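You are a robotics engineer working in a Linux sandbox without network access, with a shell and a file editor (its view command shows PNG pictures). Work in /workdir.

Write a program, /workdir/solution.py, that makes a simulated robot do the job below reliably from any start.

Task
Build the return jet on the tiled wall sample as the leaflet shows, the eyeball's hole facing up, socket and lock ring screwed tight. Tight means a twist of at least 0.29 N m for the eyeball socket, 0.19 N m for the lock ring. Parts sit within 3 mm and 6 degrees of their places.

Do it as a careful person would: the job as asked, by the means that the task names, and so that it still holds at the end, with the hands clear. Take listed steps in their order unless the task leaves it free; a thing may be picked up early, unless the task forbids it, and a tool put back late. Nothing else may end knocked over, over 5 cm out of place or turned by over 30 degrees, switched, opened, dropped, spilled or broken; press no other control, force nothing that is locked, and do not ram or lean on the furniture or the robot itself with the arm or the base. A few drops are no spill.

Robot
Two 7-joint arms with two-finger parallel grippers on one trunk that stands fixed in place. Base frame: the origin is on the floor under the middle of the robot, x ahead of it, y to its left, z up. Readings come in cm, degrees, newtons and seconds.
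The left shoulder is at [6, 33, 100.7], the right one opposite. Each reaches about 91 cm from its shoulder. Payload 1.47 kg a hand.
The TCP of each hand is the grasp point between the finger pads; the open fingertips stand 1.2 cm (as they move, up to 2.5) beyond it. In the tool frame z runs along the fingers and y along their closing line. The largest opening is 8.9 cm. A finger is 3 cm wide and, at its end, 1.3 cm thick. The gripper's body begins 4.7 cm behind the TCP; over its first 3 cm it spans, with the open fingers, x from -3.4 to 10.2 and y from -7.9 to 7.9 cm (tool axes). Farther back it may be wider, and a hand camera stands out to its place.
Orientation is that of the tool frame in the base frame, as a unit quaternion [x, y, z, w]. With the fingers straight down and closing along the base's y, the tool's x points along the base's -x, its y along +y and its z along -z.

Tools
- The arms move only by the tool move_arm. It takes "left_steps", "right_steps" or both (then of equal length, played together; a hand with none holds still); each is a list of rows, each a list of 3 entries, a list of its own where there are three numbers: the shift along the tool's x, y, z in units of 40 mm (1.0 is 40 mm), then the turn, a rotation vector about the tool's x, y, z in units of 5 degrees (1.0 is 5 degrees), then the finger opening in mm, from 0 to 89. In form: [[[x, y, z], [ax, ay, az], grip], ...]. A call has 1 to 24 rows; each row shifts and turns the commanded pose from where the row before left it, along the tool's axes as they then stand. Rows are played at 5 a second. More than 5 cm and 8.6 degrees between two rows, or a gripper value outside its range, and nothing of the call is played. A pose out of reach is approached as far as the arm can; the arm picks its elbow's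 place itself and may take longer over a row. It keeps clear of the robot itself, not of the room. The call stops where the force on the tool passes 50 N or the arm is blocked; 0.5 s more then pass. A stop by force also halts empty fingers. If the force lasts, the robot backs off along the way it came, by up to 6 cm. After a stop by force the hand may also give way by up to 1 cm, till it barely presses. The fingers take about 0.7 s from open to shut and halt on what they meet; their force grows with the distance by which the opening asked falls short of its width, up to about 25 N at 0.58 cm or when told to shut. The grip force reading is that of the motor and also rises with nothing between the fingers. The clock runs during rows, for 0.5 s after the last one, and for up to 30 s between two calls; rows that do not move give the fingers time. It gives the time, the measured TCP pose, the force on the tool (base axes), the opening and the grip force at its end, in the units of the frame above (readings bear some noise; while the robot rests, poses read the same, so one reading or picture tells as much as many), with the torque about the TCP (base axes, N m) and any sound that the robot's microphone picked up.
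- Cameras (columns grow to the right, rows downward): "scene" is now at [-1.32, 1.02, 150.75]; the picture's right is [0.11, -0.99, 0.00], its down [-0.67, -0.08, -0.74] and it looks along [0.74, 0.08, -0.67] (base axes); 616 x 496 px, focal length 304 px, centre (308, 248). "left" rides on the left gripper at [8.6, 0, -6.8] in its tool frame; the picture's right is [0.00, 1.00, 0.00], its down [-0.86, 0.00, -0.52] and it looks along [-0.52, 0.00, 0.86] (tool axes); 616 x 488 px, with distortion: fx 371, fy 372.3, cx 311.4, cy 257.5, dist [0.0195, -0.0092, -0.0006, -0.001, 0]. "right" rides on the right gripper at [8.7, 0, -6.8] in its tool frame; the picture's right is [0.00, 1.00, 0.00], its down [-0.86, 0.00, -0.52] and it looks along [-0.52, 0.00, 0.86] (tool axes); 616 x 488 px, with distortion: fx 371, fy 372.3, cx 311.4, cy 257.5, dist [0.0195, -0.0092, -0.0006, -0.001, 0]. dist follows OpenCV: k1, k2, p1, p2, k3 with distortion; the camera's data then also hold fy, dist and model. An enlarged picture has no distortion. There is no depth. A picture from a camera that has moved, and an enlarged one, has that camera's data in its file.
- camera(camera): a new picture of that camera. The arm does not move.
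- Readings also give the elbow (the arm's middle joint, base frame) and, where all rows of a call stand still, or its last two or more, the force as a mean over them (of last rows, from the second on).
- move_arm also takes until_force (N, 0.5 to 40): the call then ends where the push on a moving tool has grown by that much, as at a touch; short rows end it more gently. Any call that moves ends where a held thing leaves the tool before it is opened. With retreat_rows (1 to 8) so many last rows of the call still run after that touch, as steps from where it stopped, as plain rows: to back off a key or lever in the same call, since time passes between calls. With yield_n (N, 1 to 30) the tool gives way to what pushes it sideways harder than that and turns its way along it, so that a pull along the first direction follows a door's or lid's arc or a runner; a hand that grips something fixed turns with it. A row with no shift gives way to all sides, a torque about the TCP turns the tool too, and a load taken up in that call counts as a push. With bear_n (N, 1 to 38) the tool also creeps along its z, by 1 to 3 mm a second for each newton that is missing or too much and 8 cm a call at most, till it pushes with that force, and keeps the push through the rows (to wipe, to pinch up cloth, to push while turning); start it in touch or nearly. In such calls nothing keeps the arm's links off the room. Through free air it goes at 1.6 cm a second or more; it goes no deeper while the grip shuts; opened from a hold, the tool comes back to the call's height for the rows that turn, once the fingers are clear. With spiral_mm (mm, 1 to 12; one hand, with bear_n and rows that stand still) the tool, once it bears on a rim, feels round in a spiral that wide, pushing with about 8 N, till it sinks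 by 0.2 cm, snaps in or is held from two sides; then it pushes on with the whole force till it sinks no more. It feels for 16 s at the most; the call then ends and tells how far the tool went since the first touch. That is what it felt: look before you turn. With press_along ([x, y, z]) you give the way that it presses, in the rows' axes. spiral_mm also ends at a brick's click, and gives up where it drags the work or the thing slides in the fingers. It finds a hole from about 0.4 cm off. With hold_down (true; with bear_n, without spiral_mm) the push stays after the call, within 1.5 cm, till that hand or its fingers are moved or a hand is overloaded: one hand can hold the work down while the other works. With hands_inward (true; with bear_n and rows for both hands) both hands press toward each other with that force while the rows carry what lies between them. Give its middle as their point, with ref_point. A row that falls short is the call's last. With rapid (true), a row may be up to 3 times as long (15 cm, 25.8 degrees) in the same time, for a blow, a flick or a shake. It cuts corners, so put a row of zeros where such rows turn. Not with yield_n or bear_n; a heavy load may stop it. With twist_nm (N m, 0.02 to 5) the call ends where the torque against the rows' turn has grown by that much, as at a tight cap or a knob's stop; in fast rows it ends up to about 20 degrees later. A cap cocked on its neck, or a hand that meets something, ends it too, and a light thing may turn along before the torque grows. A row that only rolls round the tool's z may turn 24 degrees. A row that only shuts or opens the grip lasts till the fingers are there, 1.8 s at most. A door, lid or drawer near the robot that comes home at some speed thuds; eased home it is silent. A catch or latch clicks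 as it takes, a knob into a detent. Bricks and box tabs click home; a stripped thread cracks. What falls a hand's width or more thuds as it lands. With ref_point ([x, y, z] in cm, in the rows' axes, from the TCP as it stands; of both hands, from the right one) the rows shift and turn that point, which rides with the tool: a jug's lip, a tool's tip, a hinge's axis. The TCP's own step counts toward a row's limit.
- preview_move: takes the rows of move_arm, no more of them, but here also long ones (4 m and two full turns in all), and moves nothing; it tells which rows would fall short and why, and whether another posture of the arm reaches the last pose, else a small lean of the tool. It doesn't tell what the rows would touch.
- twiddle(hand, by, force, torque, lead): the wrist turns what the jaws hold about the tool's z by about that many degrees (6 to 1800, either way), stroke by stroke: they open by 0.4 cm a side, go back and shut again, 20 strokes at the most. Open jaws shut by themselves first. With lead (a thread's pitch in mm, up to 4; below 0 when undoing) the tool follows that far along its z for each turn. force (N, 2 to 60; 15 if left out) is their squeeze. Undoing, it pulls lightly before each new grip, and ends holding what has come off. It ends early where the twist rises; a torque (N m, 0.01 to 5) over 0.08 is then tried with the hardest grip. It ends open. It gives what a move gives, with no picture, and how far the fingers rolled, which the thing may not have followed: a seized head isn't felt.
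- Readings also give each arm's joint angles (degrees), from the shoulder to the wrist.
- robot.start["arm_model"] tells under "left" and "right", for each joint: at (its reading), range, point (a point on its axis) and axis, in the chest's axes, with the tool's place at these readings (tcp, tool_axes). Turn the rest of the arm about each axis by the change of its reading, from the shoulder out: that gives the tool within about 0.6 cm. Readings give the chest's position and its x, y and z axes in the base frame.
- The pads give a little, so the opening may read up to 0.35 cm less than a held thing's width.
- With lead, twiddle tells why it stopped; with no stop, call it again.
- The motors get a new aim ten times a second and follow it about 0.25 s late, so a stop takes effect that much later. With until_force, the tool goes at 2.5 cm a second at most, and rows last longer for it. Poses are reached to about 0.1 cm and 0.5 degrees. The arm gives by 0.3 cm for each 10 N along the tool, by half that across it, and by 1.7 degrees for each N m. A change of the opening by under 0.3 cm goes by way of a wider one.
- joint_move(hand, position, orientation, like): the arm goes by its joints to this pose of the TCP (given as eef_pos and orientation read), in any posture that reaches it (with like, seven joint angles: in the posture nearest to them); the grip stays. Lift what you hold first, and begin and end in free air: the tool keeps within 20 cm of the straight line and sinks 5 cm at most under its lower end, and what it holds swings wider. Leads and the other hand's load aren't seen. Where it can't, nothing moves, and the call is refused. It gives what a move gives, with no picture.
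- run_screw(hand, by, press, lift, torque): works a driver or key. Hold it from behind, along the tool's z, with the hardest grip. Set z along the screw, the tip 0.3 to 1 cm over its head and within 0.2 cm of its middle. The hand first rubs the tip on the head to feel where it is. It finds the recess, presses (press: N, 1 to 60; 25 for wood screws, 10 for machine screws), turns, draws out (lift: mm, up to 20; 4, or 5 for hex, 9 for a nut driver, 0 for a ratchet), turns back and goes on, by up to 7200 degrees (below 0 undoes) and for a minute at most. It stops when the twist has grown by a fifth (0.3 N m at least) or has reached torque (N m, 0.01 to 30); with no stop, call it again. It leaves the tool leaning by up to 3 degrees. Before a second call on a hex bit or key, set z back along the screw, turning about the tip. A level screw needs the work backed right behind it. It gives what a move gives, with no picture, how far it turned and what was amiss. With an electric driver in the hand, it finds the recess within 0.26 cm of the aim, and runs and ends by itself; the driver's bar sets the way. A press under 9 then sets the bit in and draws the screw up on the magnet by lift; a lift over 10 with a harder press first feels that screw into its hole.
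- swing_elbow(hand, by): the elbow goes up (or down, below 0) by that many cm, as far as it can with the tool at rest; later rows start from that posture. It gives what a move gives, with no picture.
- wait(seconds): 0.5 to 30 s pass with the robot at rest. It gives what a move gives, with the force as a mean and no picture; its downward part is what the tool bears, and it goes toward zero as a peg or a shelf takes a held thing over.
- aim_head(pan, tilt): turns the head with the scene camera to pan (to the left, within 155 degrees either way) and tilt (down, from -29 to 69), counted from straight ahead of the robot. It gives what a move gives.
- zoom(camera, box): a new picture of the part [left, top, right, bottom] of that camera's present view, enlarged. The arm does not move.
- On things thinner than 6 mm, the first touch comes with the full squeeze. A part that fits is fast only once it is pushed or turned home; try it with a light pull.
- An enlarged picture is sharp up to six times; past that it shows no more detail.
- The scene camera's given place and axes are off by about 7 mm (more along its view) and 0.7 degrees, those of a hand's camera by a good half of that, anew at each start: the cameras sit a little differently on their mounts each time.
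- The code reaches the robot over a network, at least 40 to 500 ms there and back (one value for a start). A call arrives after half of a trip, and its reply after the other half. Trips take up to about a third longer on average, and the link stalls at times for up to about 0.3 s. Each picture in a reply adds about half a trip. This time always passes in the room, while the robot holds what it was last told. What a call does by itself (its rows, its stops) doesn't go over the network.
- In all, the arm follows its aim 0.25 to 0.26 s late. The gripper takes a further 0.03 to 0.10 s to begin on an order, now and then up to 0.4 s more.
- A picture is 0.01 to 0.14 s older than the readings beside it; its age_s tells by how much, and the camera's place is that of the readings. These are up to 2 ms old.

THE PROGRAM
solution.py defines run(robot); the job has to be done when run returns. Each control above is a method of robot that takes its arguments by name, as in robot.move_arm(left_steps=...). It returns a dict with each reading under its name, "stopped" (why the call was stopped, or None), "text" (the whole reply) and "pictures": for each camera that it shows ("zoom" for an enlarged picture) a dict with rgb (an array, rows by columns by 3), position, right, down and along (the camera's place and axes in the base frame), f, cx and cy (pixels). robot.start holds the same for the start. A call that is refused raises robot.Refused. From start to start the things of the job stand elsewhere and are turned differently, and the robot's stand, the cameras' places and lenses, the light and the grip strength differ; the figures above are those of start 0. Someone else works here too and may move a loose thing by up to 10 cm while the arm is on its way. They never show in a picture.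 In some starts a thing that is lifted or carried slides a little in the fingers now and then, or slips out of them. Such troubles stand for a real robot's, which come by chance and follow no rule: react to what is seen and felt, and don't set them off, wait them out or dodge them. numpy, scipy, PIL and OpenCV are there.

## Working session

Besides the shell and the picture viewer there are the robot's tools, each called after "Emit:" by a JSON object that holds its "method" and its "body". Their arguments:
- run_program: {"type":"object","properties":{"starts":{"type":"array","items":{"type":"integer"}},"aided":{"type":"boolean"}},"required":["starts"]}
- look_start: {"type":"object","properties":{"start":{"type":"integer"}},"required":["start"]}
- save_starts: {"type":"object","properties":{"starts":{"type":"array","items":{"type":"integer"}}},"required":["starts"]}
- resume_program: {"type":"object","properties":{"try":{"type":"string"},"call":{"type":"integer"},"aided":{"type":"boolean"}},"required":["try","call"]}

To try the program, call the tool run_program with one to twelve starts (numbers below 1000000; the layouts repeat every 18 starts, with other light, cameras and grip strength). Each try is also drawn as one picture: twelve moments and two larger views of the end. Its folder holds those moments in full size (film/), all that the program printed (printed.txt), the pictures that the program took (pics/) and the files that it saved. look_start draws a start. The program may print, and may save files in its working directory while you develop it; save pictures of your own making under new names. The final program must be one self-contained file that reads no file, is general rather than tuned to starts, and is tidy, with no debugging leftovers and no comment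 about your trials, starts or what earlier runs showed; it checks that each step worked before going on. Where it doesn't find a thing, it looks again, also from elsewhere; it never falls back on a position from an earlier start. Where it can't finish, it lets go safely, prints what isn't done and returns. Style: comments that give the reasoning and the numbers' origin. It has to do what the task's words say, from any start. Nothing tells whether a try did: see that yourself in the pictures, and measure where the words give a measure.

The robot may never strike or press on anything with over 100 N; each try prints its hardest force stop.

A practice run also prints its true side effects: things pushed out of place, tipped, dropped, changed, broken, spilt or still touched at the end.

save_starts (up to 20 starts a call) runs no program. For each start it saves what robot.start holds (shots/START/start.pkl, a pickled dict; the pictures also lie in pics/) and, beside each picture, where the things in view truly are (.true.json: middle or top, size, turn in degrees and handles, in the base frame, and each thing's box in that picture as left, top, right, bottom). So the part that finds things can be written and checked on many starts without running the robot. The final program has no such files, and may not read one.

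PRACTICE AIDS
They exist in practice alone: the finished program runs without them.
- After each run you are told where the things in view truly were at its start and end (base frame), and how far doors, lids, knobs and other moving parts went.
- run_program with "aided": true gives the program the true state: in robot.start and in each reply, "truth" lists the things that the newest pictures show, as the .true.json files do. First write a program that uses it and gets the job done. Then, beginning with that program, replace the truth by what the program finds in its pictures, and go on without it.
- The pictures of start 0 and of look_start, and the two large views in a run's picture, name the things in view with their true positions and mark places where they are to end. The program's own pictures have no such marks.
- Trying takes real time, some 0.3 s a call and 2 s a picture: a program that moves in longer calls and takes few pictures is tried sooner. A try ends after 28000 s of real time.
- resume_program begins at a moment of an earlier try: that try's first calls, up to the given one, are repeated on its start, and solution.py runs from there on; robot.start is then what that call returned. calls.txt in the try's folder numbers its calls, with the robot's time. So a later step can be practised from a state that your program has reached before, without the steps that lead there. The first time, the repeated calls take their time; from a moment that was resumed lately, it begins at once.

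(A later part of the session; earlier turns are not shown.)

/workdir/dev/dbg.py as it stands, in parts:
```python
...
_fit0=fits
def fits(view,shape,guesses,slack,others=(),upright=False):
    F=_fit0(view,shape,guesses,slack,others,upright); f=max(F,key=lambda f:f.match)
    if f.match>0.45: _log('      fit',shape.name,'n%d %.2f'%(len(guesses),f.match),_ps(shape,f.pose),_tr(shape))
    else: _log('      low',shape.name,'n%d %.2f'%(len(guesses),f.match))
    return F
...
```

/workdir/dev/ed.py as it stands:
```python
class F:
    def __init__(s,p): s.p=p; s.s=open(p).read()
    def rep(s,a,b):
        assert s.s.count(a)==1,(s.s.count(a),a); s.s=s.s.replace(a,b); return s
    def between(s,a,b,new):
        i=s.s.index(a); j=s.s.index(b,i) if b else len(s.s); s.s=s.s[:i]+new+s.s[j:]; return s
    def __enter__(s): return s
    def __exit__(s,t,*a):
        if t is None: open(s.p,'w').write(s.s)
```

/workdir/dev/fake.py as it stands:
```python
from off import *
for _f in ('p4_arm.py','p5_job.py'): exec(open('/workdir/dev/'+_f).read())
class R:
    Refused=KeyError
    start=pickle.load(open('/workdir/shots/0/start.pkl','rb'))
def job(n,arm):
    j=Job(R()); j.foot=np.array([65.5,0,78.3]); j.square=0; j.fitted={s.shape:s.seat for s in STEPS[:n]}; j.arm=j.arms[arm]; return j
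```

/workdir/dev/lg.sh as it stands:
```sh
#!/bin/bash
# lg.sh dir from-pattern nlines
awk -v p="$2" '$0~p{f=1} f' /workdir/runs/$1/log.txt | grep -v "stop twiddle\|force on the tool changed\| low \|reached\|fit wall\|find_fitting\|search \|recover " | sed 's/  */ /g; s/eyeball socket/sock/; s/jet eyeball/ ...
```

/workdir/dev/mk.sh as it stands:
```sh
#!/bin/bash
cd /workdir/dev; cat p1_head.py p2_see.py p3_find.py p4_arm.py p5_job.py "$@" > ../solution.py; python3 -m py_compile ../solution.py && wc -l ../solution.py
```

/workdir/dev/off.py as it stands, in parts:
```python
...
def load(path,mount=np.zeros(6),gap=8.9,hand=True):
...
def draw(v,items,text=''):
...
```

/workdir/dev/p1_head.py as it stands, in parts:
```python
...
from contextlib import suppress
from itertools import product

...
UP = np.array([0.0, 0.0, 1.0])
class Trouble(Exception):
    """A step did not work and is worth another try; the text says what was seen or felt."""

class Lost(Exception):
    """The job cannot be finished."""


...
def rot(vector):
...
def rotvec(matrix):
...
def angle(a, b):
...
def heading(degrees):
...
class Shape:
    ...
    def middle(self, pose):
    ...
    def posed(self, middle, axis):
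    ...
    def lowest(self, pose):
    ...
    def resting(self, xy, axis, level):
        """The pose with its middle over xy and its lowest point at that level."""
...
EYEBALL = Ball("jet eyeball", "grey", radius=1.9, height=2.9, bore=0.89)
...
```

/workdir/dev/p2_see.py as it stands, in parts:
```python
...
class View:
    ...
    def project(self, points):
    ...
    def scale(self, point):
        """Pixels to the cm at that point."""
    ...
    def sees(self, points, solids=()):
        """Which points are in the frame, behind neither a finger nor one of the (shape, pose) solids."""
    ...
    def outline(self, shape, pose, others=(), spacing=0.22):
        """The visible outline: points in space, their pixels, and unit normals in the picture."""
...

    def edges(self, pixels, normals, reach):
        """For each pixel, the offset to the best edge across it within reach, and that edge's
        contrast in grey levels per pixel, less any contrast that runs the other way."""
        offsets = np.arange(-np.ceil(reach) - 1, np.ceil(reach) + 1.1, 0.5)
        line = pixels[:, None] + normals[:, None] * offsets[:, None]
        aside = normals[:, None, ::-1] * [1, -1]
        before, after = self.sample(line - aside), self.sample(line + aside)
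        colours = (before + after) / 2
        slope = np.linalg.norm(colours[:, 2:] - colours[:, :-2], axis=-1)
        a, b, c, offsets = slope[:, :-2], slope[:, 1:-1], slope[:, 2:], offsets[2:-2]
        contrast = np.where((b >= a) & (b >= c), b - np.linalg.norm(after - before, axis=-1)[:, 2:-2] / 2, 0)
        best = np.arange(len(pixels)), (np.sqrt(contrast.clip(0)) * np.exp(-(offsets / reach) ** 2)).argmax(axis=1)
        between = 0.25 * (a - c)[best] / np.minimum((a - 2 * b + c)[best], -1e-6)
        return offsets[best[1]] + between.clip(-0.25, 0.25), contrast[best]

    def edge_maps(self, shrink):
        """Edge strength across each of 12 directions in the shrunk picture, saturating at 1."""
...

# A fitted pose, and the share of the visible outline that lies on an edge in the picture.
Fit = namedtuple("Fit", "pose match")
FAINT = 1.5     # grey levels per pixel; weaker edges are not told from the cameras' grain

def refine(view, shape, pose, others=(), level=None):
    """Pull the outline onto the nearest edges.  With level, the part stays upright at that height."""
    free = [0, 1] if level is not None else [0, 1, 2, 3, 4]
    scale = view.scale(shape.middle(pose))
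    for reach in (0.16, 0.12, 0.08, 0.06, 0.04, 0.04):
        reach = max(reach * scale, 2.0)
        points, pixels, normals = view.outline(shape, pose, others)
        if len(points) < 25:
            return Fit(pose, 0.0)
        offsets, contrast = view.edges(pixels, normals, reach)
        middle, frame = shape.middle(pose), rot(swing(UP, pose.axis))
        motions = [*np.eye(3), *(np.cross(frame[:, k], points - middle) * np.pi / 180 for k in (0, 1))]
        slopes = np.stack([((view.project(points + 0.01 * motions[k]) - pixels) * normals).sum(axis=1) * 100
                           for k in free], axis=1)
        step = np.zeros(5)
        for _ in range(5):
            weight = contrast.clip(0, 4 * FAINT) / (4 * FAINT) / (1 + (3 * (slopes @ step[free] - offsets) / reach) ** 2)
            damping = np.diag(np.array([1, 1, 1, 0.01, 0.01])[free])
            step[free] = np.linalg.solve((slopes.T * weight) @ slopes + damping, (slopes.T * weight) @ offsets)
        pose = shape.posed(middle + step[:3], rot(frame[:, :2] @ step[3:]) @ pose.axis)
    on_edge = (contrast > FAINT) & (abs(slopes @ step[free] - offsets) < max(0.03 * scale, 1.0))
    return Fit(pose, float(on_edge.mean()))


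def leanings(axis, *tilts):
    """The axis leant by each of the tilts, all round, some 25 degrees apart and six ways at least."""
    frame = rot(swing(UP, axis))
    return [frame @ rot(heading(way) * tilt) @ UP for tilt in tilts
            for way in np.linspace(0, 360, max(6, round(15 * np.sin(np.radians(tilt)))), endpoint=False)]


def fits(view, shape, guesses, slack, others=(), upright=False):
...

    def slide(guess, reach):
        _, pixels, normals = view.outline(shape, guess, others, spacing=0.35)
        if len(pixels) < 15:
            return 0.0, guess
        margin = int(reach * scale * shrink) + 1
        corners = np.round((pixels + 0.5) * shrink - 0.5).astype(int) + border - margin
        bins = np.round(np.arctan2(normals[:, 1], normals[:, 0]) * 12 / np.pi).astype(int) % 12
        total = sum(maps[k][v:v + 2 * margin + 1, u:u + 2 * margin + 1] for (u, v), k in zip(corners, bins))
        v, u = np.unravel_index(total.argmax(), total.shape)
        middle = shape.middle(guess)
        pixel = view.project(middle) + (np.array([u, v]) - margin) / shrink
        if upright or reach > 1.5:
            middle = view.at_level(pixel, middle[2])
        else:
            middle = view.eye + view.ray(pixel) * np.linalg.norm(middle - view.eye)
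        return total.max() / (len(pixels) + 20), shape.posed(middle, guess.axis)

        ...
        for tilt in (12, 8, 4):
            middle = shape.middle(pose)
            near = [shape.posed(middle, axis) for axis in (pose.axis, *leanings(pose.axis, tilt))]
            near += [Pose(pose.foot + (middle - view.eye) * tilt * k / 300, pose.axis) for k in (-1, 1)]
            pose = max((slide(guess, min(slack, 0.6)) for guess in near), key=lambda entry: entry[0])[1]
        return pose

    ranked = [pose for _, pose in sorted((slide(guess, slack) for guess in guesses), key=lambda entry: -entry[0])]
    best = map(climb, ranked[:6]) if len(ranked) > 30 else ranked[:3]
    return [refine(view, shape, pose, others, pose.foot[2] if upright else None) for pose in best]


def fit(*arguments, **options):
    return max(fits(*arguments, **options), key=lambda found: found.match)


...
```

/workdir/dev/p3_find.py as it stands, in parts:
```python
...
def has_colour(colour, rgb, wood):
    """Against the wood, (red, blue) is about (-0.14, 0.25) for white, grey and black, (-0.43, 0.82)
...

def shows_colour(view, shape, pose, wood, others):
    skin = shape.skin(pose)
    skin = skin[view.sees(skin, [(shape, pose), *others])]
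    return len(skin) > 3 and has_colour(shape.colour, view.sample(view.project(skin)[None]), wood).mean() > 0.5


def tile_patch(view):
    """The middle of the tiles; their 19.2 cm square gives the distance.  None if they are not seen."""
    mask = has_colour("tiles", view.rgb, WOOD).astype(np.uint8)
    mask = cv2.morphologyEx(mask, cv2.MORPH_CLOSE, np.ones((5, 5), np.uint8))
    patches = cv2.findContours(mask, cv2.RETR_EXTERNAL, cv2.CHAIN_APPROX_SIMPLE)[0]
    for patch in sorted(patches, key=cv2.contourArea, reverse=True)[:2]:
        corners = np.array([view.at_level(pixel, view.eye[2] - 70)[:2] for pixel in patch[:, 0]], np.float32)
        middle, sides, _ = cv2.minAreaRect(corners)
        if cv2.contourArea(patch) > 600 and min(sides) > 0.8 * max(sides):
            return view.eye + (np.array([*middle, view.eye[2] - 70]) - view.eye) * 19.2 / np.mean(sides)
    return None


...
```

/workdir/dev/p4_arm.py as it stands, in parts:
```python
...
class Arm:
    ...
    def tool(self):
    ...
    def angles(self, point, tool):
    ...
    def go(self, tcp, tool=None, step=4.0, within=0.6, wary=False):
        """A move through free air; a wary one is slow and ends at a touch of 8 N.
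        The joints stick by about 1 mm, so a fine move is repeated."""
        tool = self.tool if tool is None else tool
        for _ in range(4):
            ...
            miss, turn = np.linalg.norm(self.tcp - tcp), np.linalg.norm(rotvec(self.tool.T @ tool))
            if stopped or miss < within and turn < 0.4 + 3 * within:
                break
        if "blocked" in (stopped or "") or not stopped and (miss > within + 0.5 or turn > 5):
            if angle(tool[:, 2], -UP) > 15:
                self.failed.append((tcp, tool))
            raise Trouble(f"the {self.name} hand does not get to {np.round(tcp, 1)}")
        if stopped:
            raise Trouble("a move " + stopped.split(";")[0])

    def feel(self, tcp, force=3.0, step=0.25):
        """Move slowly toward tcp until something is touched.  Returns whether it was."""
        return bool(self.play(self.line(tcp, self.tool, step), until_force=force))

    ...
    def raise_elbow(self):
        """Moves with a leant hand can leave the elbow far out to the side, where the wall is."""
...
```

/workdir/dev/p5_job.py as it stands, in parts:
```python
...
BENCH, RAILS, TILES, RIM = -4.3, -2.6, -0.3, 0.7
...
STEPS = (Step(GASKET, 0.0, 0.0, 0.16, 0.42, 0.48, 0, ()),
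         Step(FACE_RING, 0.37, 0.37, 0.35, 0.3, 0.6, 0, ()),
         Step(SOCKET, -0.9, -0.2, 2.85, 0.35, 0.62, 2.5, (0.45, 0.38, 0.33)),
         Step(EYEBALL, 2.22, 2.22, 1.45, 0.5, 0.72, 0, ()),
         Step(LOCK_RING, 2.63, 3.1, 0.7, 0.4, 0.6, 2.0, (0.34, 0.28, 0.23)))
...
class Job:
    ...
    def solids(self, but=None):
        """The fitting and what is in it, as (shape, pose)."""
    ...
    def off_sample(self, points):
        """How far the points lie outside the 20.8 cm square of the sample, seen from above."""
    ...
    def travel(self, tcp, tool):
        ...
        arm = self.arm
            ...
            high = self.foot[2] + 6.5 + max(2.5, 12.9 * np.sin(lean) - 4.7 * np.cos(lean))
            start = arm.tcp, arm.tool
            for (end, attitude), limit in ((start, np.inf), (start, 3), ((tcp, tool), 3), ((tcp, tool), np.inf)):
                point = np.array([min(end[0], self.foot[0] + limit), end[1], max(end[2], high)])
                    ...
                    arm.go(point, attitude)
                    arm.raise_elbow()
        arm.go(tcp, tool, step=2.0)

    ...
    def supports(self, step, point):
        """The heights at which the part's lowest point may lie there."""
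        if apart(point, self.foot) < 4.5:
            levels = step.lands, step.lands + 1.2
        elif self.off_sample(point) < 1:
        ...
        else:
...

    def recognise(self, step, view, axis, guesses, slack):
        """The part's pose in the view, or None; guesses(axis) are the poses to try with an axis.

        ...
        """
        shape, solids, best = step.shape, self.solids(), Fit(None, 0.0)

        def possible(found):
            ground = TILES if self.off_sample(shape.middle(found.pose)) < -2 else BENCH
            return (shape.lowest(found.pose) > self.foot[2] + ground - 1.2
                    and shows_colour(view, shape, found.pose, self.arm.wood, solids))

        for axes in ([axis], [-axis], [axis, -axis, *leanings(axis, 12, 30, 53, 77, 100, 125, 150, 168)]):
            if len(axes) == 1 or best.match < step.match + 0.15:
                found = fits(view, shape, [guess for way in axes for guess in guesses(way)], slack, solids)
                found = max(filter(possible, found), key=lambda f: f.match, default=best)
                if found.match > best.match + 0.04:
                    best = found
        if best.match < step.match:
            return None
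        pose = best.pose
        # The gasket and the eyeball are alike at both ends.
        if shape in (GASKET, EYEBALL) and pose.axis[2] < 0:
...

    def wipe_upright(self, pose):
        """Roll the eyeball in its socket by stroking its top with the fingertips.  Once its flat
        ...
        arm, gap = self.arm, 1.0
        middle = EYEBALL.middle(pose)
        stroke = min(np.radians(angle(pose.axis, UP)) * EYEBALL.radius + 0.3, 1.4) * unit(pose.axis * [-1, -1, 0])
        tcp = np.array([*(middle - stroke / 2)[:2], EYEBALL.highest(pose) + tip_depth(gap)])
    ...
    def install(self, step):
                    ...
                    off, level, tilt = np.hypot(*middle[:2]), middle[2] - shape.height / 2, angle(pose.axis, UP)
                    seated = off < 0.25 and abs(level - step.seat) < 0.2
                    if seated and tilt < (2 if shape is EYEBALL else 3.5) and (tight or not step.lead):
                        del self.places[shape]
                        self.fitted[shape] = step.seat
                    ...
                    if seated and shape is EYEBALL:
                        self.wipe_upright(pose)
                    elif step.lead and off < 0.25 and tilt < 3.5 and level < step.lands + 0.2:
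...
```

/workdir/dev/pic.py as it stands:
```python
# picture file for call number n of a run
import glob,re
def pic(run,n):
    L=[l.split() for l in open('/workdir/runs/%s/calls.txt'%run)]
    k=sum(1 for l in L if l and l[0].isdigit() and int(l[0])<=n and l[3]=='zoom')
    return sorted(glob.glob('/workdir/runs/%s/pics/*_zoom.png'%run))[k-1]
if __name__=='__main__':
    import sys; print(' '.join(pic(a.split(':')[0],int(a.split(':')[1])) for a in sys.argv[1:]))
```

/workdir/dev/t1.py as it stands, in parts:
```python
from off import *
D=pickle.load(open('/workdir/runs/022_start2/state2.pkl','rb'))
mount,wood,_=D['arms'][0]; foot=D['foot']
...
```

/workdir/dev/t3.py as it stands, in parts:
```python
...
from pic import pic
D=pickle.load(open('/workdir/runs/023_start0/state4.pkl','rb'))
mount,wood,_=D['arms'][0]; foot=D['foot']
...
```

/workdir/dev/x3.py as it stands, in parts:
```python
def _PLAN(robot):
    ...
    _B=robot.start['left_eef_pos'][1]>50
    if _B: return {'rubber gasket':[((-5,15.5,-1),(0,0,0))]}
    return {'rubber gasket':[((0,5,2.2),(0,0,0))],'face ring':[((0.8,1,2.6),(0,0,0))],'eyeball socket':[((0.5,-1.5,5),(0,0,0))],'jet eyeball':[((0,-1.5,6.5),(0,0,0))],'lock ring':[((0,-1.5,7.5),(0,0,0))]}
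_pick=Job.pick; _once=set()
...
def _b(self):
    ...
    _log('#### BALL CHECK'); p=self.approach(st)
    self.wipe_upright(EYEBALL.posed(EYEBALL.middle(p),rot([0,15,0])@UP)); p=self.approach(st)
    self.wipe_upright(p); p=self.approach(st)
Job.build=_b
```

```bash
cd /workdir/dev; ./lg.sh 024_start2 "insert rubber" 45; echo; ./lg.sh 024_start8 "DROPPED" 300 | grep -v "held\| grip\|survey\|approach" | awk '{k=$1" "$2" "$3; if($2=="fit"&&k==p) next; p=k; print}' | head -90
```

```text
61 insert gask
68 insert gask
71 fit gask n1 0.74 mid [65.49 -0.02 82.51] tilt 0.7 TRUE [65.6, -0.1, 82.5] tilt 1
71 held [-0.1 0.03 1.2 ] skew 1.4 gap 8.32
76 fit gask n1 0.74 mid [65.38 0.2 80.18] tilt 0.3 TRUE [65.5, 0.1, 80.2] tilt 0
76 held [-0.07 0.02 1.19] skew 1.4 gap 8.32
77 letgo [0.14 0.11 1.06]
78 approach gask
78 grip [65.4 0.05 79.75] roll 0 lean 0.4 room -0.32
80 fit gask n1 0.63 mid [65.48 0.1 78.6 ] tilt 1.2 TRUE [65.5, 0.1, 78.5] tilt 0
80 fit gask n1 0.66 mid [65.47 0.1 78.61] tilt 179.2 TRUE [65.5, 0.1, 78.5] tilt 0
80 === install face
80 approach face
80 grip [73.86 25.91 75.48] roll 140 lean 0.0 room 1.85
85 fit face n1 0.92 mid [73.73 25.94 74.54] tilt 0.4 TRUE [73.8, 25.9, 74.5] tilt 0
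85 fit face n1 0.73 mid [73.74 25.95 74.27] tilt 179.5 TRUE [73.8, 25.9, 74.5] tilt 0
85 #### FAKE INVERSION
85 pick face
85 grip [73.69 25.96 76.36] roll 0 lean 50.0 room 1.72
95 set_down face
104 letgo [-4.81 -4.13 4.06]
105 approach face
105 grip [58.77 -6.78 79.48] roll 91 lean 0.0 room 2.76
109 !! TROUBLE the left hand does not get to [59.5 -5.5 93.6]
114 !! TROUBLE the left hand does not get to [59.6 -5.4 93.6]
119 !! TROUBLE the left hand does not get to [59.6 -5.4 93.6]
124 !! TROUBLE the left hand does not get to [59.6 -5.4 93.6]
129 !! TROUBLE the left hand does not get to [59.6 -5.4 93.6]
134 !! TROUBLE the left hand does not get to [59.6 -5.4 93.6]
139 !! TROUBLE the left hand does not get to [59.6 -5.4 93.6]
144 !! TROUBLE the left hand does not get to [59.6 -5.4 93.6]
149 !! TROUBLE the left hand does not get to [59.6 -5.4 93.6]
154 !! TROUBLE the left hand does not get to [59.6 -5.4 93.6]
159 !! TROUBLE the left hand does not get to [59.6 -5.4 93.6]
164 !! TROUBLE the left hand does not get to [59.6 -5.4 93.6]
169 !! TROUBLE the left hand does not get to [59.6 -5.4 93.6]
174 !! TROUBLE the left hand does not get to [59.6 -5.4 93.6]
179 !! TROUBLE the left hand does not get to [59.6 -5.4 93.6]
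184 !! TROUBLE the left hand does not get to [59.6 -5.4 93.6]
186 FINAL [65.5, 0.1, 78.5] tilt 0 | [58.5, -6.2, 78.6] z[78.0, 79.3] tilt 179 | [61.9, -23.1, 76.2] z[74.0, 78.4] tilt 0 | [70.1, -22.0, 75.4] z[74.0
186 END cpu 17

68 #### DROPPED gask (0, 5, 2.2) (0, 0, 0)
68 !! TROUBLE dropped
77 fit gask n1 0.68 mid [65.49 4.96 78.83] tilt 12.9 TRUE [65.5, 5.0, 79.0] tilt 11
80 fit gask n1 0.80 mid [65.51 4.95 78.92] tilt 11.4 TRUE [65.5, 5.0, 79.0] tilt 11
80 pick gask
90 fit gask n1 0.77 mid [65.49 4.92 81.45] tilt 11.1 TRUE [65.5, 5.0, 81.5] tilt 11
90 insert gask
93 fit gask n1 0.67 mid [65.57 0.01 82.48] tilt 0.3 TRUE [65.6, 0.0, 82.5] tilt 0
97 fit gask n1 0.70 mid [65.45 -0.16 80.18] tilt 0.2 TRUE [65.5, -0.1, 80.2] tilt 0
98 letgo [ 0.09 -0.04 1.05]
101 fit gask n1 0.70 mid [65.38 -0.11 78.52] tilt 1.4 TRUE [65.4, 0.0, 78.5] tilt 0
101 === install face
106 fit face n1 0.90 mid [74.57 25.09 74.49] tilt 0.3 TRUE [74.6, 25.2, 74.5] tilt 0
106 pick face
112 fit face n1 0.88 mid [74.73 25.09 80.68] tilt 0.0 TRUE [74.7, 25.1, 80.7] tilt 0
112 insert face
117 #### DROPPED face (0.8, 1, 2.6) (0, 0, 0)
117 !! TROUBLE dropped
133 fit face n2 0.82 mid [66.19 0.95 79.42] tilt 3.2 TRUE [66.2, 1.0, 79.5] tilt 3
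136 fit face n1 0.90 mid [66.18 0.94 79.11] tilt 175.7 TRUE [66.2, 1.0, 79.5] tilt 3
136 pick face
143 fit face n1 0.84 mid [66.28 0.96 81.58] tilt 175.3 TRUE [66.3, 1.1, 81.9] tilt 3
143 set_down face
145 fit face n1 0.70 mid [58.76 6.83 81.64] tilt 176.1 TRUE [58.8, 6.9, 81.9] tilt 3
149 letgo [-4.73 6.79 2.74]
155 fit face n1 0.68 mid [58.95 6.74 78.38] tilt 179.0 TRUE [59.2, 6.7, 78.6] tilt 179
155 pick face
164 fit face n1 0.93 mid [59.23 6.42 80.97] tilt 179.3 TRUE [59.2, 6.5, 81.1] tilt 179
164 set_down face
165 fit face n1 0.92 mid [59.24 6.41 80.98] tilt 179.2 TRUE [59.2, 6.5, 81.1] tilt 179
174 fit face n1 0.68 mid [59.14 6.58 78.31] tilt 178.5 TRUE [59.1, 6.7, 78.6] tilt 179
177 fit face n1 0.91 mid [59.13 6.59 78.41] tilt 178.6 TRUE [59.1, 6.7, 78.6] tilt 179
177 pick face
183 fit face n1 0.96 mid [59.22 6.49 81. ] tilt 179.5 TRUE [59.2, 6.6, 81.2] tilt 180
183 set_down face
184 fit face n1 0.97 mid [59.24 6.51 81. ] tilt 179.5 TRUE [59.2, 6.6, 81.2] tilt 180
188 letgo [-4.59 6.66 2.68]
194 fit face n1 0.91 mid [58.93 6.36 78.63] tilt 1.3 TRUE [59.0, 6.4, 78.6] tilt 1
194 pick face
201 fit face n1 0.91 mid [58.81 6.15 80.94] tilt 1.3 TRUE [58.9, 6.2, 80.9] tilt 1
201 insert face
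204 fit face n1 0.81 mid [65.54 0.03 82.54] tilt 0.2 TRUE [65.6, 0.1, 82.5] tilt 0
209 fit face n1 0.88 mid [65.46 0. 80.21] tilt 0.4 TRUE [65.5, 0.1, 80.2] tilt 0
210 letgo [0.06 0.11 0.78]
213 fit face n1 0.86 mid [65.51 0. 79.25] tilt 0.2 TRUE [65.6, 0.1, 79.2] tilt 0
213 === install sock
219 fit sock n1 0.93 mid [ 56.72 -17.78 76.28] tilt 0.3 TRUE [56.7, -17.8, 76.2] tilt 0
219 pick sock
226 fit sock n1 0.94 mid [ 56.73 -17.65 82.19] tilt 0.2 TRUE [56.7, -17.6, 82.1] tilt 0
226 insert sock
232 #### DROPPED sock (0.5, -1.5, 5) (0, 0, 0)
232 !! TROUBLE dropped
240 fit sock n82 0.62 mid [ 94.59 -10.21 76.64] tilt 81.3 TRUE [65.9, -1.6, 82.0] tilt 0
241 fit sock n2 0.91 mid [65.92 -1.58 82.02] tilt 0.4 TRUE [65.9, -1.6, 82.0] tilt 0
244 fit sock n1 0.89 mid [65.94 -1.59 82.07] tilt 0.3 TRUE [65.9, -1.6, 82.0] tilt 0
244 pick sock
252 fit sock n1 0.90 mid [65.92 -1.6 84.53] tilt 0.8 TRUE [65.9, -1.6, 84.5] tilt 1
252 insert sock
256 fit sock n1 0.93 mid [65.42 -0.04 83.35] tilt 0.4 TRUE [65.4, 0.0, 83.3] tilt 1
261 fit sock n1 0.89 mid [65.54 -0.03 81.08] tilt 0.2 TRUE [65.5, 0.0, 81.1] tilt 0
264 start_thread [ 0.01 0.03 -0.38] [-0.1, 0.2, 4.5]
264 letgo [-0.01 0.02 -0.38]
270 fit sock n1 0.87 mid [65.44 -0.06 80.11] tilt 0.4 TRUE [65.5, 0.0, 80.1] tilt 0
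270 screw sock
279 twiddle 967.8085158382655 0.1 rolled 774.0 [65.53, -0.01, 82.16]
280 twiddle 50 0.45 rolled 1.0 [65.55, -0.02, 82.18]
281 twiddle 50 0.45 rolled 1.0 [65.55, -0.03, 82.2]
283 fit sock n1 0.89 mid [65.46 -0.05 79.62] tilt 0.2 TRUE [65.5, 0.0, 79.6] tilt 0
283 === install ball
286 fit ball n1 0.96 mid [ 65.81 -17.74 75.45] tilt 0.1 TRUE [65.8, -17.7, 75.4] tilt 0
286 pick ball
292 fit ball n1 0.96 mid [ 65.63 -17.76 81.95] tilt 2.1 TRUE [65.7, -17.7, 82.0] tilt 2
292 insert ball
298 #### DROPPED ball (0, -1.5, 6.5) (0, 0, 0)
298 !! TROUBLE dropped
306 fit ball n164 0.82 mid [65.21 -0.02 83.11] tilt 57.4 TRUE [65.5, 0.0, 82.0] tilt 58
309 fit ball n1 0.77 mid [65.39 0.09 82.3 ] tilt 59.4 TRUE [65.5, 0.0, 82.0] tilt 58
309 wipe_upright
316 fit ball n1 0.47 mid [65.41 0.48 81.46] tilt 2.4 TRUE [65.5, 0.0, 82.0] tilt 36
316 wipe_upright
323 fit ball n1 0.79 mid [65.45 -0.04 81.96] tilt 0.7 TRUE [65.5, 0.0, 81.9] tilt 1
323 === install lock
327 fit lock n1 0.85 mid [ 69.86 -28.31 75.12] tilt 0.3 TRUE [69.9, -28.2, 75.1] tilt 0
327 pick lock
333 fit lock n1 0.80 mid [ 70.01 -28.42 81.16] tilt 0.6 TRUE [70.0, -28.4, 81.1] tilt 0
333 insert lock
339 #### DROPPED lock (0, -1.5, 7.5) (0, 0, 0)
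339 !! TROUBLE dropped
347 fit lock n2 0.51 mid [64.85 0.01 84.17] tilt 177.3 TRUE [65.9, -1.8, 82.6] tilt 44
351 fit lock n2 0.46 mid [65.14 -0.65 83.74] tilt 1.0 TRUE [65.9, -1.8, 82.6] tilt 44
```

```bash
cd /workdir/dev; F=$(python3 pic.py 024_start8:136 024_start8:177 024_start8:155 024_start8:346 024_start8:347 024_start8:351 024_start8:309 024_start8:316); python3 ../mont.py ../tmp/a.png 4 0.7 $F;  grep -E "^ +(136|155|174|177|194|213) " ../runs/024_start8/log.txt | grep "fit\|low" | sed 's/  */ /g' | cut -c1-90; sed -n '104,112p' ../runs/024_start2/calls.txt
```

```text
 136 199.4 fit face ring n1 0.90 mid [66.18 0.94 79.11] foot z 79.62 tilt 175.7 TRUE [66.2
 136 199.4 fit face ring n1 0.93 mid [66.2 0.98 79.41] foot z 78.91 tilt 2.7 TRUE [66.2, 1
 136 199.4 fit wall fitting n1 0.82 mid [65.53 -0.03 78.63] foot z 78.28 tilt 0.0 
 155 235.8 low face ring n1 0.38
 155 235.8 fit face ring n1 0.68 mid [58.95 6.74 78.38] foot z 78.89 tilt 179.0 TRUE [59.2
 155 235.8 fit face ring n82 0.92 mid [59.1 6.66 78.51] foot z 79.02 tilt 178.7 TRUE [59.2
 174 265.1 low face ring n1 0.41
 174 265.1 fit face ring n1 0.68 mid [59.14 6.58 78.31] foot z 78.82 tilt 178.5 TRUE [59.1
 174 265.1 fit face ring n82 0.69 mid [59.14 6.58 78.32] foot z 78.83 tilt 178.5 TRUE [59.
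 177 274.6 fit face ring n1 0.91 mid [59.13 6.59 78.41] foot z 78.92 tilt 178.6 TRUE [59.1
 177 274.6 low face ring n1 0.39
 194 306.9 fit face ring n1 0.91 mid [58.93 6.36 78.63] foot z 78.12 tilt 1.3 TRUE [59.0, 
 194 306.9 fit face ring n1 0.63 mid [58.91 6.36 78.34] foot z 78.85 tilt 178.9 TRUE [59.0
 213 328.8 fit face ring n1 0.86 mid [65.51 0. 79.25] foot z 78.74 tilt 0.2 TRUE [65.6, 0.
 213 328.8 fit face ring n1 0.72 mid [65.5 0. 79.01] foot z 79.52 tilt 179.5 TRUE [65.6, 0
 213 328.8 fit wall fitting n1 0.80 mid [65.47 -0.09 78.63] foot z 78.28 tilt 0.0 
104 163.9 s move_arm
105 164.8 s move_arm
106 166.8 s move_arm
107 167.6 s move_arm
108 168.3 s move_arm
109 169.1 s move_arm
110 169.9 s move_arm
111 170.7 s move_arm
112 171.4 s move_arm
```

View /workdir/tmp/a.png

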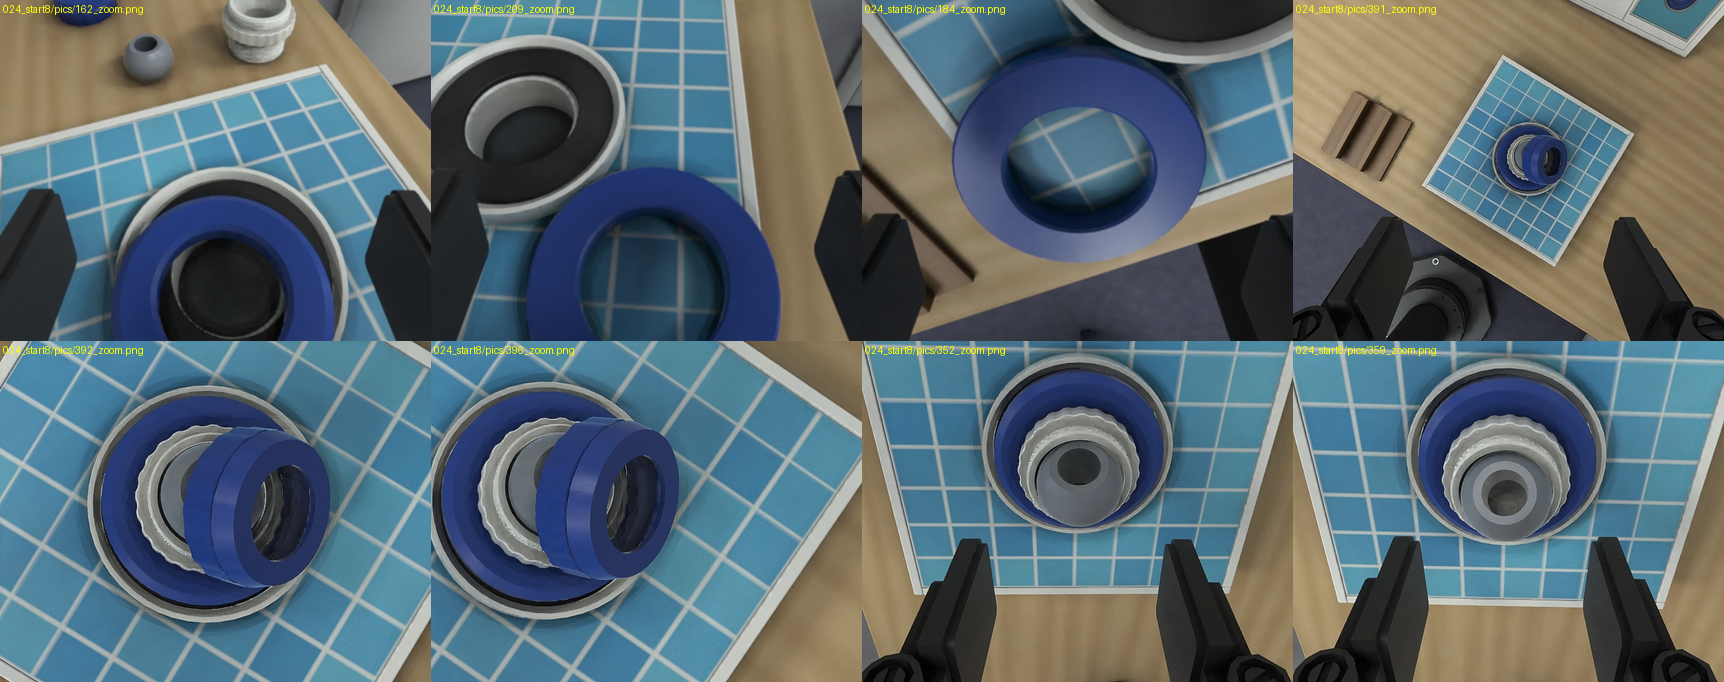

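```bash
cd /workdir/dev; python3 - <<'E'
from ed import F
with F('p2_see.py') as f:
    f.rep('''# A fitted pose, and the share of the visible outline that lies on an edge in the picture.
Fit = namedtuple("Fit", "pose match")
''','''# match is the share of the visible outline that lies on an edge in the picture.  merit also counts
# its length: a pose that explains more edges is better, such as the face ring with its chamfers up.
Fit = namedtuple("Fit", "pose match merit", defaults=(0.0, 0.0))
''')
    f.rep("            return Fit(pose, 0.0)\n","            return Fit(pose)\n")
    f.rep("    return Fit(pose, float(on_edge.mean()))","    return Fit(pose, float(on_edge.mean()), float(np.sum(on_edge - 0.4)))")
with F('p5_job.py') as f:
    f.rep("self.solids(), Fit(None, 0.0)","self.solids(), Fit(None)")
    f.rep('''            return (shape.lowest(found.pose) > self.foot[2] + ground - 1.2
''','''            return (found.match >= step.match and shape.lowest(found.pose) > self.foot[2] + ground - 1.2
''')
    f.rep('''                found = max(filter(possible, found), key=lambda f: f.match, default=best)
                if found.match > best.match + 0.04:
                    best = found
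        if best.match < step.match:
            return None
        pose = best.pose
''','''                found = max(filter(possible, found), key=lambda f: f.merit, default=best)
                if found.merit > 1.1 * best.merit:
                    best = found
        pose = best.pose
        if pose is None:
            return None
''')
    f.rep("levels = step.lands, step.lands + 1.2","levels = step.lands, 1.2")
E
cat > t5.py <<'E'
from fake import *
from pic import pic
def setup(run,k,arm):
    D=pickle.load(open('/workdir/runs/%s/state%d.pkl'%(run,k),'rb')); j=job(k,arm); j.foot=D['foot']; j.square=D['square']; j.arm.mount,j.arm.wood,_=D['arms'][arm]; return j
f0=fits
def fits(*a,**k):
    F=f0(*a,**k); print('    ',len(a[2]),' '.join('%.2f/%.0f'%(f.match,f.merit) for f in F)); return F
def show(sh,p): print('  ->',None if p is None else (sh.middle(p),round(angle(p.axis,UP),1)))
if __name__=='__main__':
  j=setup('024_start8',1,1); st=STEPS[1]
  for n,mid,ax in ((136,[66.2,1,79.4],UP),(136,[66.2,1,79.1],-UP),(177,[59.1,6.6,78.5],UP),(194,[59,6.4,78.6],-UP),(213,[65.5,0,79.2],-UP)):
    v=load(pic('024_start8',n),j.arm.mount); print(n); show(st.shape,j.recognise(st,v,ax,lambda a:[st.shape.posed(mid,a)],1.5))
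  j=setup('024_start8',4,0); st=STEPS[4]; sh=st.shape
  for n in (347,351):
    v=load(pic('024_start8',n),j.arm.mount,7.1); print(n); t=time.time()
    show(sh,j.recognise(st,v,UP,lambda a:[sh.resting(j.foot,a,z) for z in j.supports(st,j.foot)],3.0)); print(time.time()-t)
    G=[sh.posed([65.9,-1.8,82.6],rot(heading(w)*44)@UP) for w in range(0,360,15)]
    f=fit(v,sh,G,0.5,j.solids()); show(sh,f.pose)
    Image.fromarray(draw(v,[(sh,f.pose,j.solids())])).save('/workdir/tmp/a.png')
E
python3 t5.py
```

```text
136
  -> (array([66.195,  0.976, 79.414]), 2.7)
136
  -> (array([66.196,  0.977, 79.415]), 2.7)
177
  -> (array([59.135,  6.586, 78.412]), 178.4)
194
  -> (array([58.908,  6.352, 78.495]), 0.0)
213
  -> (array([65.511,  0.003, 79.25 ]), 0.2)
347
  -> None
3.9415526390075684
  -> (array([65.828, -1.801, 82.518]), 43.9)
351
  -> None
4.242476940155029
  -> (array([65.829, -1.84 , 82.539]), 44.0)
```

```bash
cd /workdir/dev; sed -i 's/^def show/import fake, off; fake.fits=off.fits=fits\ndef show/' t5.py; python3 t5.py | tail -14
```

```text
     2 0.48/10 0.44/8
     164 0.41/2 0.44/5 0.49/16 0.46/12 0.38/-5 0.39/-2
  -> None
4.487913370132446
     24 0.91/117 0.91/117 0.40/-0
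  -> (array([65.828, -1.801, 82.518]), 43.9)
351
     2 0.42/4 0.36/-10
     2 0.32/-9 0.40/-0
     164 0.47/12 0.66/13 0.44/7 0.40/-1 0.38/-4 0.43/6
  -> None
4.401821851730347
     24 0.95/125 0.95/125 0.33/-16
  -> (array([65.829, -1.84 , 82.539]), 44.0)
```

View /workdir/tmp/a.png

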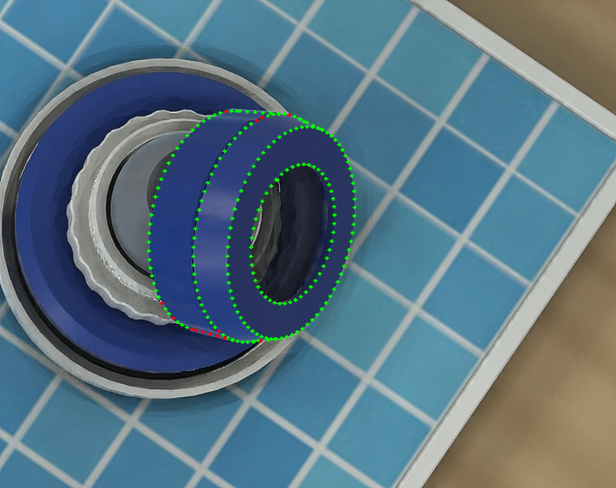

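```bash
cd /workdir/dev; cat > t6.py <<'E'
from t5 import *
import fake
fake.fits=off.fits=f0
C=[]
def add(run,k,arm,n,mid,tilt,seed=None,gap=8.9):
    j=setup(run,k,arm); st=STEPS[k]; v=load(pic(run,n),j.arm.mount,gap); C.append((run,n,j,st,v,np.array(mid),tilt,seed))
for n in (347,351,355,359,363): add('024_start8',4,0,n,[65.9,-1.8,82.6],44,[65.5,0,0],7.1)
add('024_start8',3,0,306,[65.5,0,82.0],58,[65.5,0,0],5.2)
for n in (159,165,170,176): add('022_start2',2,0,n,[58.4,-6.4,80.7],77,[59.5,-5.5,0],7)
add('023_start0',0,1,78,[65.5,11,77.5],56,[66,10.5,0]); add('023_start0',1,1,129,[65.5,13,76.9],36,[66,12,0]); add('023_start0',2,0,180,[64.5,-13.3,76.7],77,[65,-12.5,0],7)
add('023_start8',0,1,77,[65.6,5.1,79],11,[65.5,3,0])
def test():
    t=time.time(); out=[]
    for run,n,j,st,v,mid,tilt,seed in C:
        sh=st.shape; p=j.recognise(st,v,UP,lambda a:[sh.resting(seed,a,z) for z in j.supports(st,np.array(seed))],3.0)
        out.append('none' if p is None else '%.1f'%np.linalg.norm(sh.middle(p)-mid))
    print(' '.join(out),'%.0fs'%(time.time()-t))
if __name__=='__main__':
    test()
    src=open('p2_see.py').read(); src=src[src.index('def fits'):src.index('def fit(')]
    def variant(*reps):
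        s=src
        for a,b in reps: assert a in s,a; s=s.replace(a,b)
        exec(s,fake.__dict__); test()
    blur=("    def slide(guess, reach):","    sharp=maps\n    if len(guesses)>30: maps=[cv2.GaussianBlur(m,(0,0),1.5) for m in maps]\n    def slide(guess, reach):")
    back=("    best = map(climb","    maps=sharp\n    best = map(climb")
    away=("    def slide(guess, reach):","""    if len(guesses)>30:
        for sh,po in others:
            _,px,nn=view.outline(sh,po,[o for o in others if o[0] is not sh],0.05)
            for (u,v),k in zip(np.round((px+0.5)*shrink-0.5).astype(int)+border,np.round(np.arctan2(nn[:,1],nn[:,0])*12/np.pi).astype(int)):
                for d in (-1,0,1): maps[(k+d)%12][v-2:v+3,u-2:u+3]=0
    def slide(guess, reach):""")
    free=("view.outline(shape, guess, others, spacing=0.35)","view.outline(shape, guess, others if reach<2 else (), spacing=0.35)")
    for name,r in (('free',[free]),('away',[away]),('away+free',[away,free]),('away+free+blur',[away,free,blur,back])):
        print(name); variant(*r)
E
python3 t6.py
```

```text
none none none 0.1 0.1 0.6 0.1 0.1 0.1 0.1 0.1 0.1 0.6 0.2 59s
free
none none none 0.1 0.1 0.6 0.1 0.1 0.1 0.1 0.1 0.1 0.6 0.2 50s
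away
none none none 1.0 1.0 none 0.1 0.1 0.1 0.1 0.1 0.1 0.6 0.2 58s
away+free
none none none none none none 0.1 0.1 0.1 0.1 0.1 0.1 0.6 0.2 60s
away+free+blur
none none none none none none 0.1 0.1 0.1 0.1 0.1 0.1 0.6 0.2 62s
```

```bash
cd /workdir/dev; cat > t7.py <<'E'
from t6 import *
src=open('p2_see.py').read(); src=src[src.index('def leanings'):src.index('def fit(')]
def variant(*reps):
    s=src
    for a,b in reps: assert a in s,a; s=s.replace(a,b)
    exec(s,fake.__dict__); test()
fine=[("round(15 * np.sin","round(24 * np.sin"),("for tilt in tilts\n","for tilt in (tilts if len(tilts)==1 else (12,26,39,52,65,77,90,105,120,135,150,167))\n")]
merit=("total.max() / (len(pixels) + 20)","total.max() - 0.25*len(pixels)")
many=("ranked[:6]","ranked[:14]")
import sys
V={'fine':fine,'merit':[merit],'many':[many],'fine+merit':fine+[merit]}
for name in sys.argv[1:]:
    print(name); variant(*V[name])
E
(OMP_NUM_THREADS=1 python3 t7.py fine merit > ../tmp/o1 &  OMP_NUM_THREADS=1 python3 t7.py many fine+merit > ../tmp/o2; wait; cat ../tmp/o1 ../tmp/o2)
```

```text
fine
none none none 1.1 1.1 1.2 0.1 0.1 0.1 none 0.1 0.1 0.6 0.2 85s
merit
none none none 0.1 0.1 0.6 0.1 0.1 0.1 0.1 0.1 0.1 0.6 0.2 58s
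many
none none 3.9 0.1 0.1 0.6 0.1 0.1 0.1 0.1 0.1 0.1 0.6 0.2 99s
fine+merit
none none none 0.1 0.1 1.2 0.1 0.1 0.1 none 0.1 0.1 0.6 0.2 81s
```

```bash
cd /workdir/dev; cat > t8.py <<'E'
from t6 import *
src=open('p2_see.py').read(); src=src[src.index('def fits'):src.index('def fit(')]
src=src.replace("    best = map(climb","    DBG(sorted((slide(guess, slack) for guess in guesses), key=lambda entry: -entry[0]),slide,climb)\n    best = map(climb")
exec(src,fake.__dict__)
for run,n,j,st,v,mid,tilt,seed in C[:3]:
    sh=st.shape
    fake.DBG=lambda *a:None
    true=fake.fit(v,sh,[sh.posed(mid,rot(heading(w)*44)@UP) for w in range(0,360,15)],0.5,j.solids()).pose
    def DBG(R,slide,climb):
        if len(R)<30: return
        print(n,'true score %.2f'%slide(true,0.5)[0],'scale',v.scale(mid))
        for k,(s,p) in enumerate(R):
            if k<6 or angle(p.axis,true.axis)<20: print(k,'%.2f'%s,sh.middle(p)-mid,'tilt %.0f err %.0f'%(angle(p.axis,UP),angle(p.axis,true.axis)))
    fake.DBG=DBG
    j.recognise(st,v,UP,lambda a:[sh.resting(seed,a,z) for z in j.supports(st,np.array(seed))],3.0)
E
python3 t8.py
```

```text
347 true score 0.49 scale 39.62119973557166
0 0.40 [-0.648  1.747 -1.451] tilt 12 err 42
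1 0.40 [-0.537  1.719 -1.499] tilt 168 err 148
2 0.40 [-0.648  1.747 -1.451] tilt 12 err 37
3 0.40 [-0.537  1.719 -1.499] tilt 168 err 138
4 0.39 [-0.496  1.651 -1.451] tilt 12 err 32
5 0.38 [-0.869  1.801 -1.499] tilt 168 err 143
26 0.35 [-0.521  2.004 -0.747] tilt 30 err 16
38 0.33 [-0.159  2.12   1.153] tilt 30 err 16
64 0.30 [-1.449  2.79  -0.193] tilt 53 err 16
65 0.30 [-0.813  3.084 -0.193] tilt 53 err 13
71 0.29 [-0.576  2.795  1.707] tilt 53 err 13
73 0.29 [-2.118  2.539  1.707] tilt 53 err 16
351 true score 0.49 scale 39.72681301822727
0 0.40 [-0.804  1.816 -1.451] tilt 12 err 32
1 0.40 [-0.758  1.75  -1.451] tilt 12 err 42
2 0.40 [-0.646  1.729 -1.451] tilt 12 err 53
3 0.40 [-0.804  1.816 -1.451] tilt 12 err 37
4 0.40 [-0.582  1.774 -2.015] tilt 0 err 44
5 0.39 [-1.095  1.601  0.401] tilt 168 err 143
38 0.33 [-0.142  2.259 -0.747] tilt 30 err 16
42 0.33 [-0.712  2.122  1.153] tilt 30 err 16
57 0.30 [-1.061  3.308 -0.193] tilt 53 err 13
61 0.30 [-1.707  3.427 -0.193] tilt 53 err 16
86 0.27 [-1.504  3.148  1.707] tilt 53 err 13
95 0.25 [-2.274  3.498  1.707] tilt 53 err 16
355 true score 0.40 scale 12.336400010190196
0 0.35 [-0.403  1.799 -1.451] tilt 12 err 33
1 0.34 [-0.472  0.127 -1.451] tilt 12 err 53
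2 0.33 [-0.179  0.167 -0.115] tilt 0 err 44
3 0.33 [-0.403  1.799 -1.451] tilt 12 err 37
4 0.32 [-0.547  0.087 -1.451] tilt 12 err 42
5 0.32 [-0.047  0.448  0.401] tilt 168 err 124
36 0.29 [-0.068  0.129 -0.193] tilt 53 err 12
37 0.29 [-0.223  1.989 -0.747] tilt 30 err 16
42 0.28 [-0.097  2.05   1.153] tilt 30 err 16
48 0.28 [-0.627  2.547  1.707] tilt 53 err 16
50 0.28 [-1.082  2.732 -0.193] tilt 53 err 16
55 0.28 [0.283 2.945 1.707] tilt 53 err 12
```

```bash
cd /workdir/dev; python3 - <<'E'
from ed import F
with F('p2_see.py') as f:
    f.rep('''    def edges(self''','''    def skin(self, shape, pose, others=()):
        """Pixels spread over the visible surface."""
        points = shape.skin(pose)
        return self.project(points[self.sees(points, [(shape, pose), *others])])

    def edges(self''')
    f.between("def fits(","        v, u = np.unravel_index(total.argmax()",'''def fits(view, shape, guesses, slack, others=(), upright=False, coloured=None):
    """Slide each guessed pose up to slack cm over the picture, then refine the best few.
    coloured marks the pixels that have the part's colour, which tells it from clutter."""
    scale = view.scale(shape.middle(guesses[0]))
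    shrink = min(1.0, 13 / scale)
    border = int(slack * scale * shrink) + 2
    maps = [np.pad(m, border) for m in view.edge_maps(shrink)]
    if coloured is not None:
        coloured = np.pad(cv2.resize(np.float32(coloured), None, fx=shrink, fy=shrink), border)

    def slide(guess, reach):
        margin = int(reach * scale * shrink) + 1

        def sum_round(pixels, images):
            corners = np.round((pixels + 0.5) * shrink - 0.5).astype(int) + border - margin
            return sum(image[v:v + 2 * margin + 1, u:u + 2 * margin + 1] for (u, v), image in zip(corners, images))

        _, pixels, normals = view.outline(shape, guess, others, spacing=0.35)
        if len(pixels) < 15:
            return 0.0, guess
        bins = np.round(np.arctan2(normals[:, 1], normals[:, 0]) * 12 / np.pi).astype(int) % 12
        total = sum_round(pixels, [maps[k] for k in bins]) / (len(pixels) + 20)
        if coloured is not None:
            skin = view.skin(shape, guess, others)
            total *= 0.1 + sum_round(skin, repeat(coloured)) / (len(skin) + 2)
''')
    f.rep("return total.max() / (len(pixels) + 20), shape.posed","return total.max(), shape.posed")
with F('p1_head.py') as f: f.rep("import product","import product, repeat")
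with F('p3_find.py') as f:
    f.between("def shows_colour","def tile_patch","")
with F('p5_job.py') as f:
    f.between("        def possible(found):","        for axes in ([axis]",'''        coloured = has_colour(shape.colour, view.smooth, self.arm.wood)

        def possible(found):
            ground = TILES if self.off_sample(shape.middle(found.pose)) < -2 else BENCH
            columns, rows = view.skin(shape, found.pose, solids).astype(int).T
            return (found.match >= step.match and coloured[rows, columns].sum() > 2 + len(rows) / 2
                    and shape.lowest(found.pose) > self.foot[2] + ground - 1.2)

''')
    f.rep("Fit(None)\n\n        coloured","Fit(None)\n        coloured")
    f.rep("slack, solids)\n                found = max","slack, solids, coloured=coloured)\n                found = max")
with F('dbg.py') as f:
    f.rep("def fits(view,shape,guesses,slack,others=(),upright=False):\n    F=_fit0(view,shape,guesses,slack,others,upright)","def fits(view,shape,guesses,*a,**k):\n    F=_fit0(view,shape,guesses,*a,**k)")
E
cat > t7.py <<'E'
from t6 import *
test()
E
python3 t7.py
```

```text
0.1 0.1 none 0.1 0.1 0.3 0.1 0.1 0.1 0.1 0.1 0.1 0.2 0.2 78s
```

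```bash
cd /workdir/dev; python3 - <<'E'
from ed import F
with F('p1_head.py') as f:
    f.rep('''class Lost(Exception):''','''class Short(Trouble):
    """The arm fell short of a pose."""


class Lost(Exception):''')
with F('p4_arm.py') as f:
    f.between('''            if stopped or miss < within and turn''','''    def feel''','''            if stopped or miss < within and turn < 0.4 + 3 * within:
                break
        short = not stopped and (miss > within + 0.5 or turn > 5)
        if (short or "blocked" in (stopped or "")) and angle(tool[:, 2], -UP) > 15:
            self.failed.append((tcp, tool))
        if short:
            raise Short(f"the {self.name} hand does not get to {np.round(tcp, 1)}")
        if stopped:
            raise Trouble("a move " + stopped.split(";")[0])

''')
with F('p5_job.py') as f:
    f.between("            start = arm.tcp, arm.tool\n","        arm.go(tcp, tool, step=2.0)",'''            start, goal = (arm.tcp, arm.tool), (tcp, tool)
            for end, limit in ((start, np.inf), (start, 3), (goal, 3), (goal, np.inf)):
                point = np.array([min(end[0][0], self.foot[0] + limit), end[0][1], max(end[0][2], high)])
                attitude = arm.attitude(point, *arm.angles(*end))
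                if np.linalg.norm(point - arm.tcp) > 1 or np.linalg.norm(rotvec(arm.tool.T @ attitude)) > 15:
                    # Rising from the edge of its reach, the arm may fall a little short.
                    with suppress(Short if end is start else ()):
                        arm.go(point, attitude, within=1.2)
                    arm.raise_elbow()
''')
    f.rep('''                    seated = off < 0.25 and abs(level - step.seat) < 0.2
                    if seated and tilt < (2 if shape is EYEBALL else 3.5) and (tight or not step.lead):
''','''                    # A tilted eyeball is placed less exactly, but it cannot rest near its cup without being in it.
                    seated = max(off / 0.25, abs(level - step.seat) / 0.2) < (3 if shape is EYEBALL else 1)
                    if seated and tilt < 3 and (tight or not step.lead):
''')
    f.rep('''        middle = EYEBALL.middle(pose)
        stroke''','''        pose = EYEBALL.posed(self.foot + UP * (step.seat + EYEBALL.height / 2), pose.axis)
        middle = EYEBALL.middle(pose)
        stroke''')
    f.rep("def wipe_upright(self, pose):","def wipe_upright(self, step, pose):")
    f.rep("self.wipe_upright(pose)","self.wipe_upright(step, pose)")
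with F('x3.py') as f:
    f.rep("((-5,15.5,-1),(0,0,0))","((6,15.5,-1),(0,0,0))")
    f.rep("self.wipe_upright(EYEBALL","self.wipe_upright(st,EYEBALL"); f.rep("self.wipe_upright(p)","self.wipe_upright(st,p)")
    f.rep("{'rubber gasket':[((0,5,2.2),(0,0,0))],'face ring':[((0.8,1,2.6),(0,0,0))],'eyeball socket':[((0.5,-1.5,5),(0,0,0))],'jet eyeball':[((0,-1.5,6.5),(0,0,0))],",
          "{'rubber gasket':[((0.3,0.9,2.2),(0,0,0))],'face ring':[((-1,3,2.9),(0,0,0))],'eyeball socket':[((0.5,-4,5),(0,0,0))],'jet eyeball':[((0,-10.3,3),(0,0,0))],")
E
./mk.sh dbg.py x2.py x3.py
```

```text
1424 ../solution.py
```

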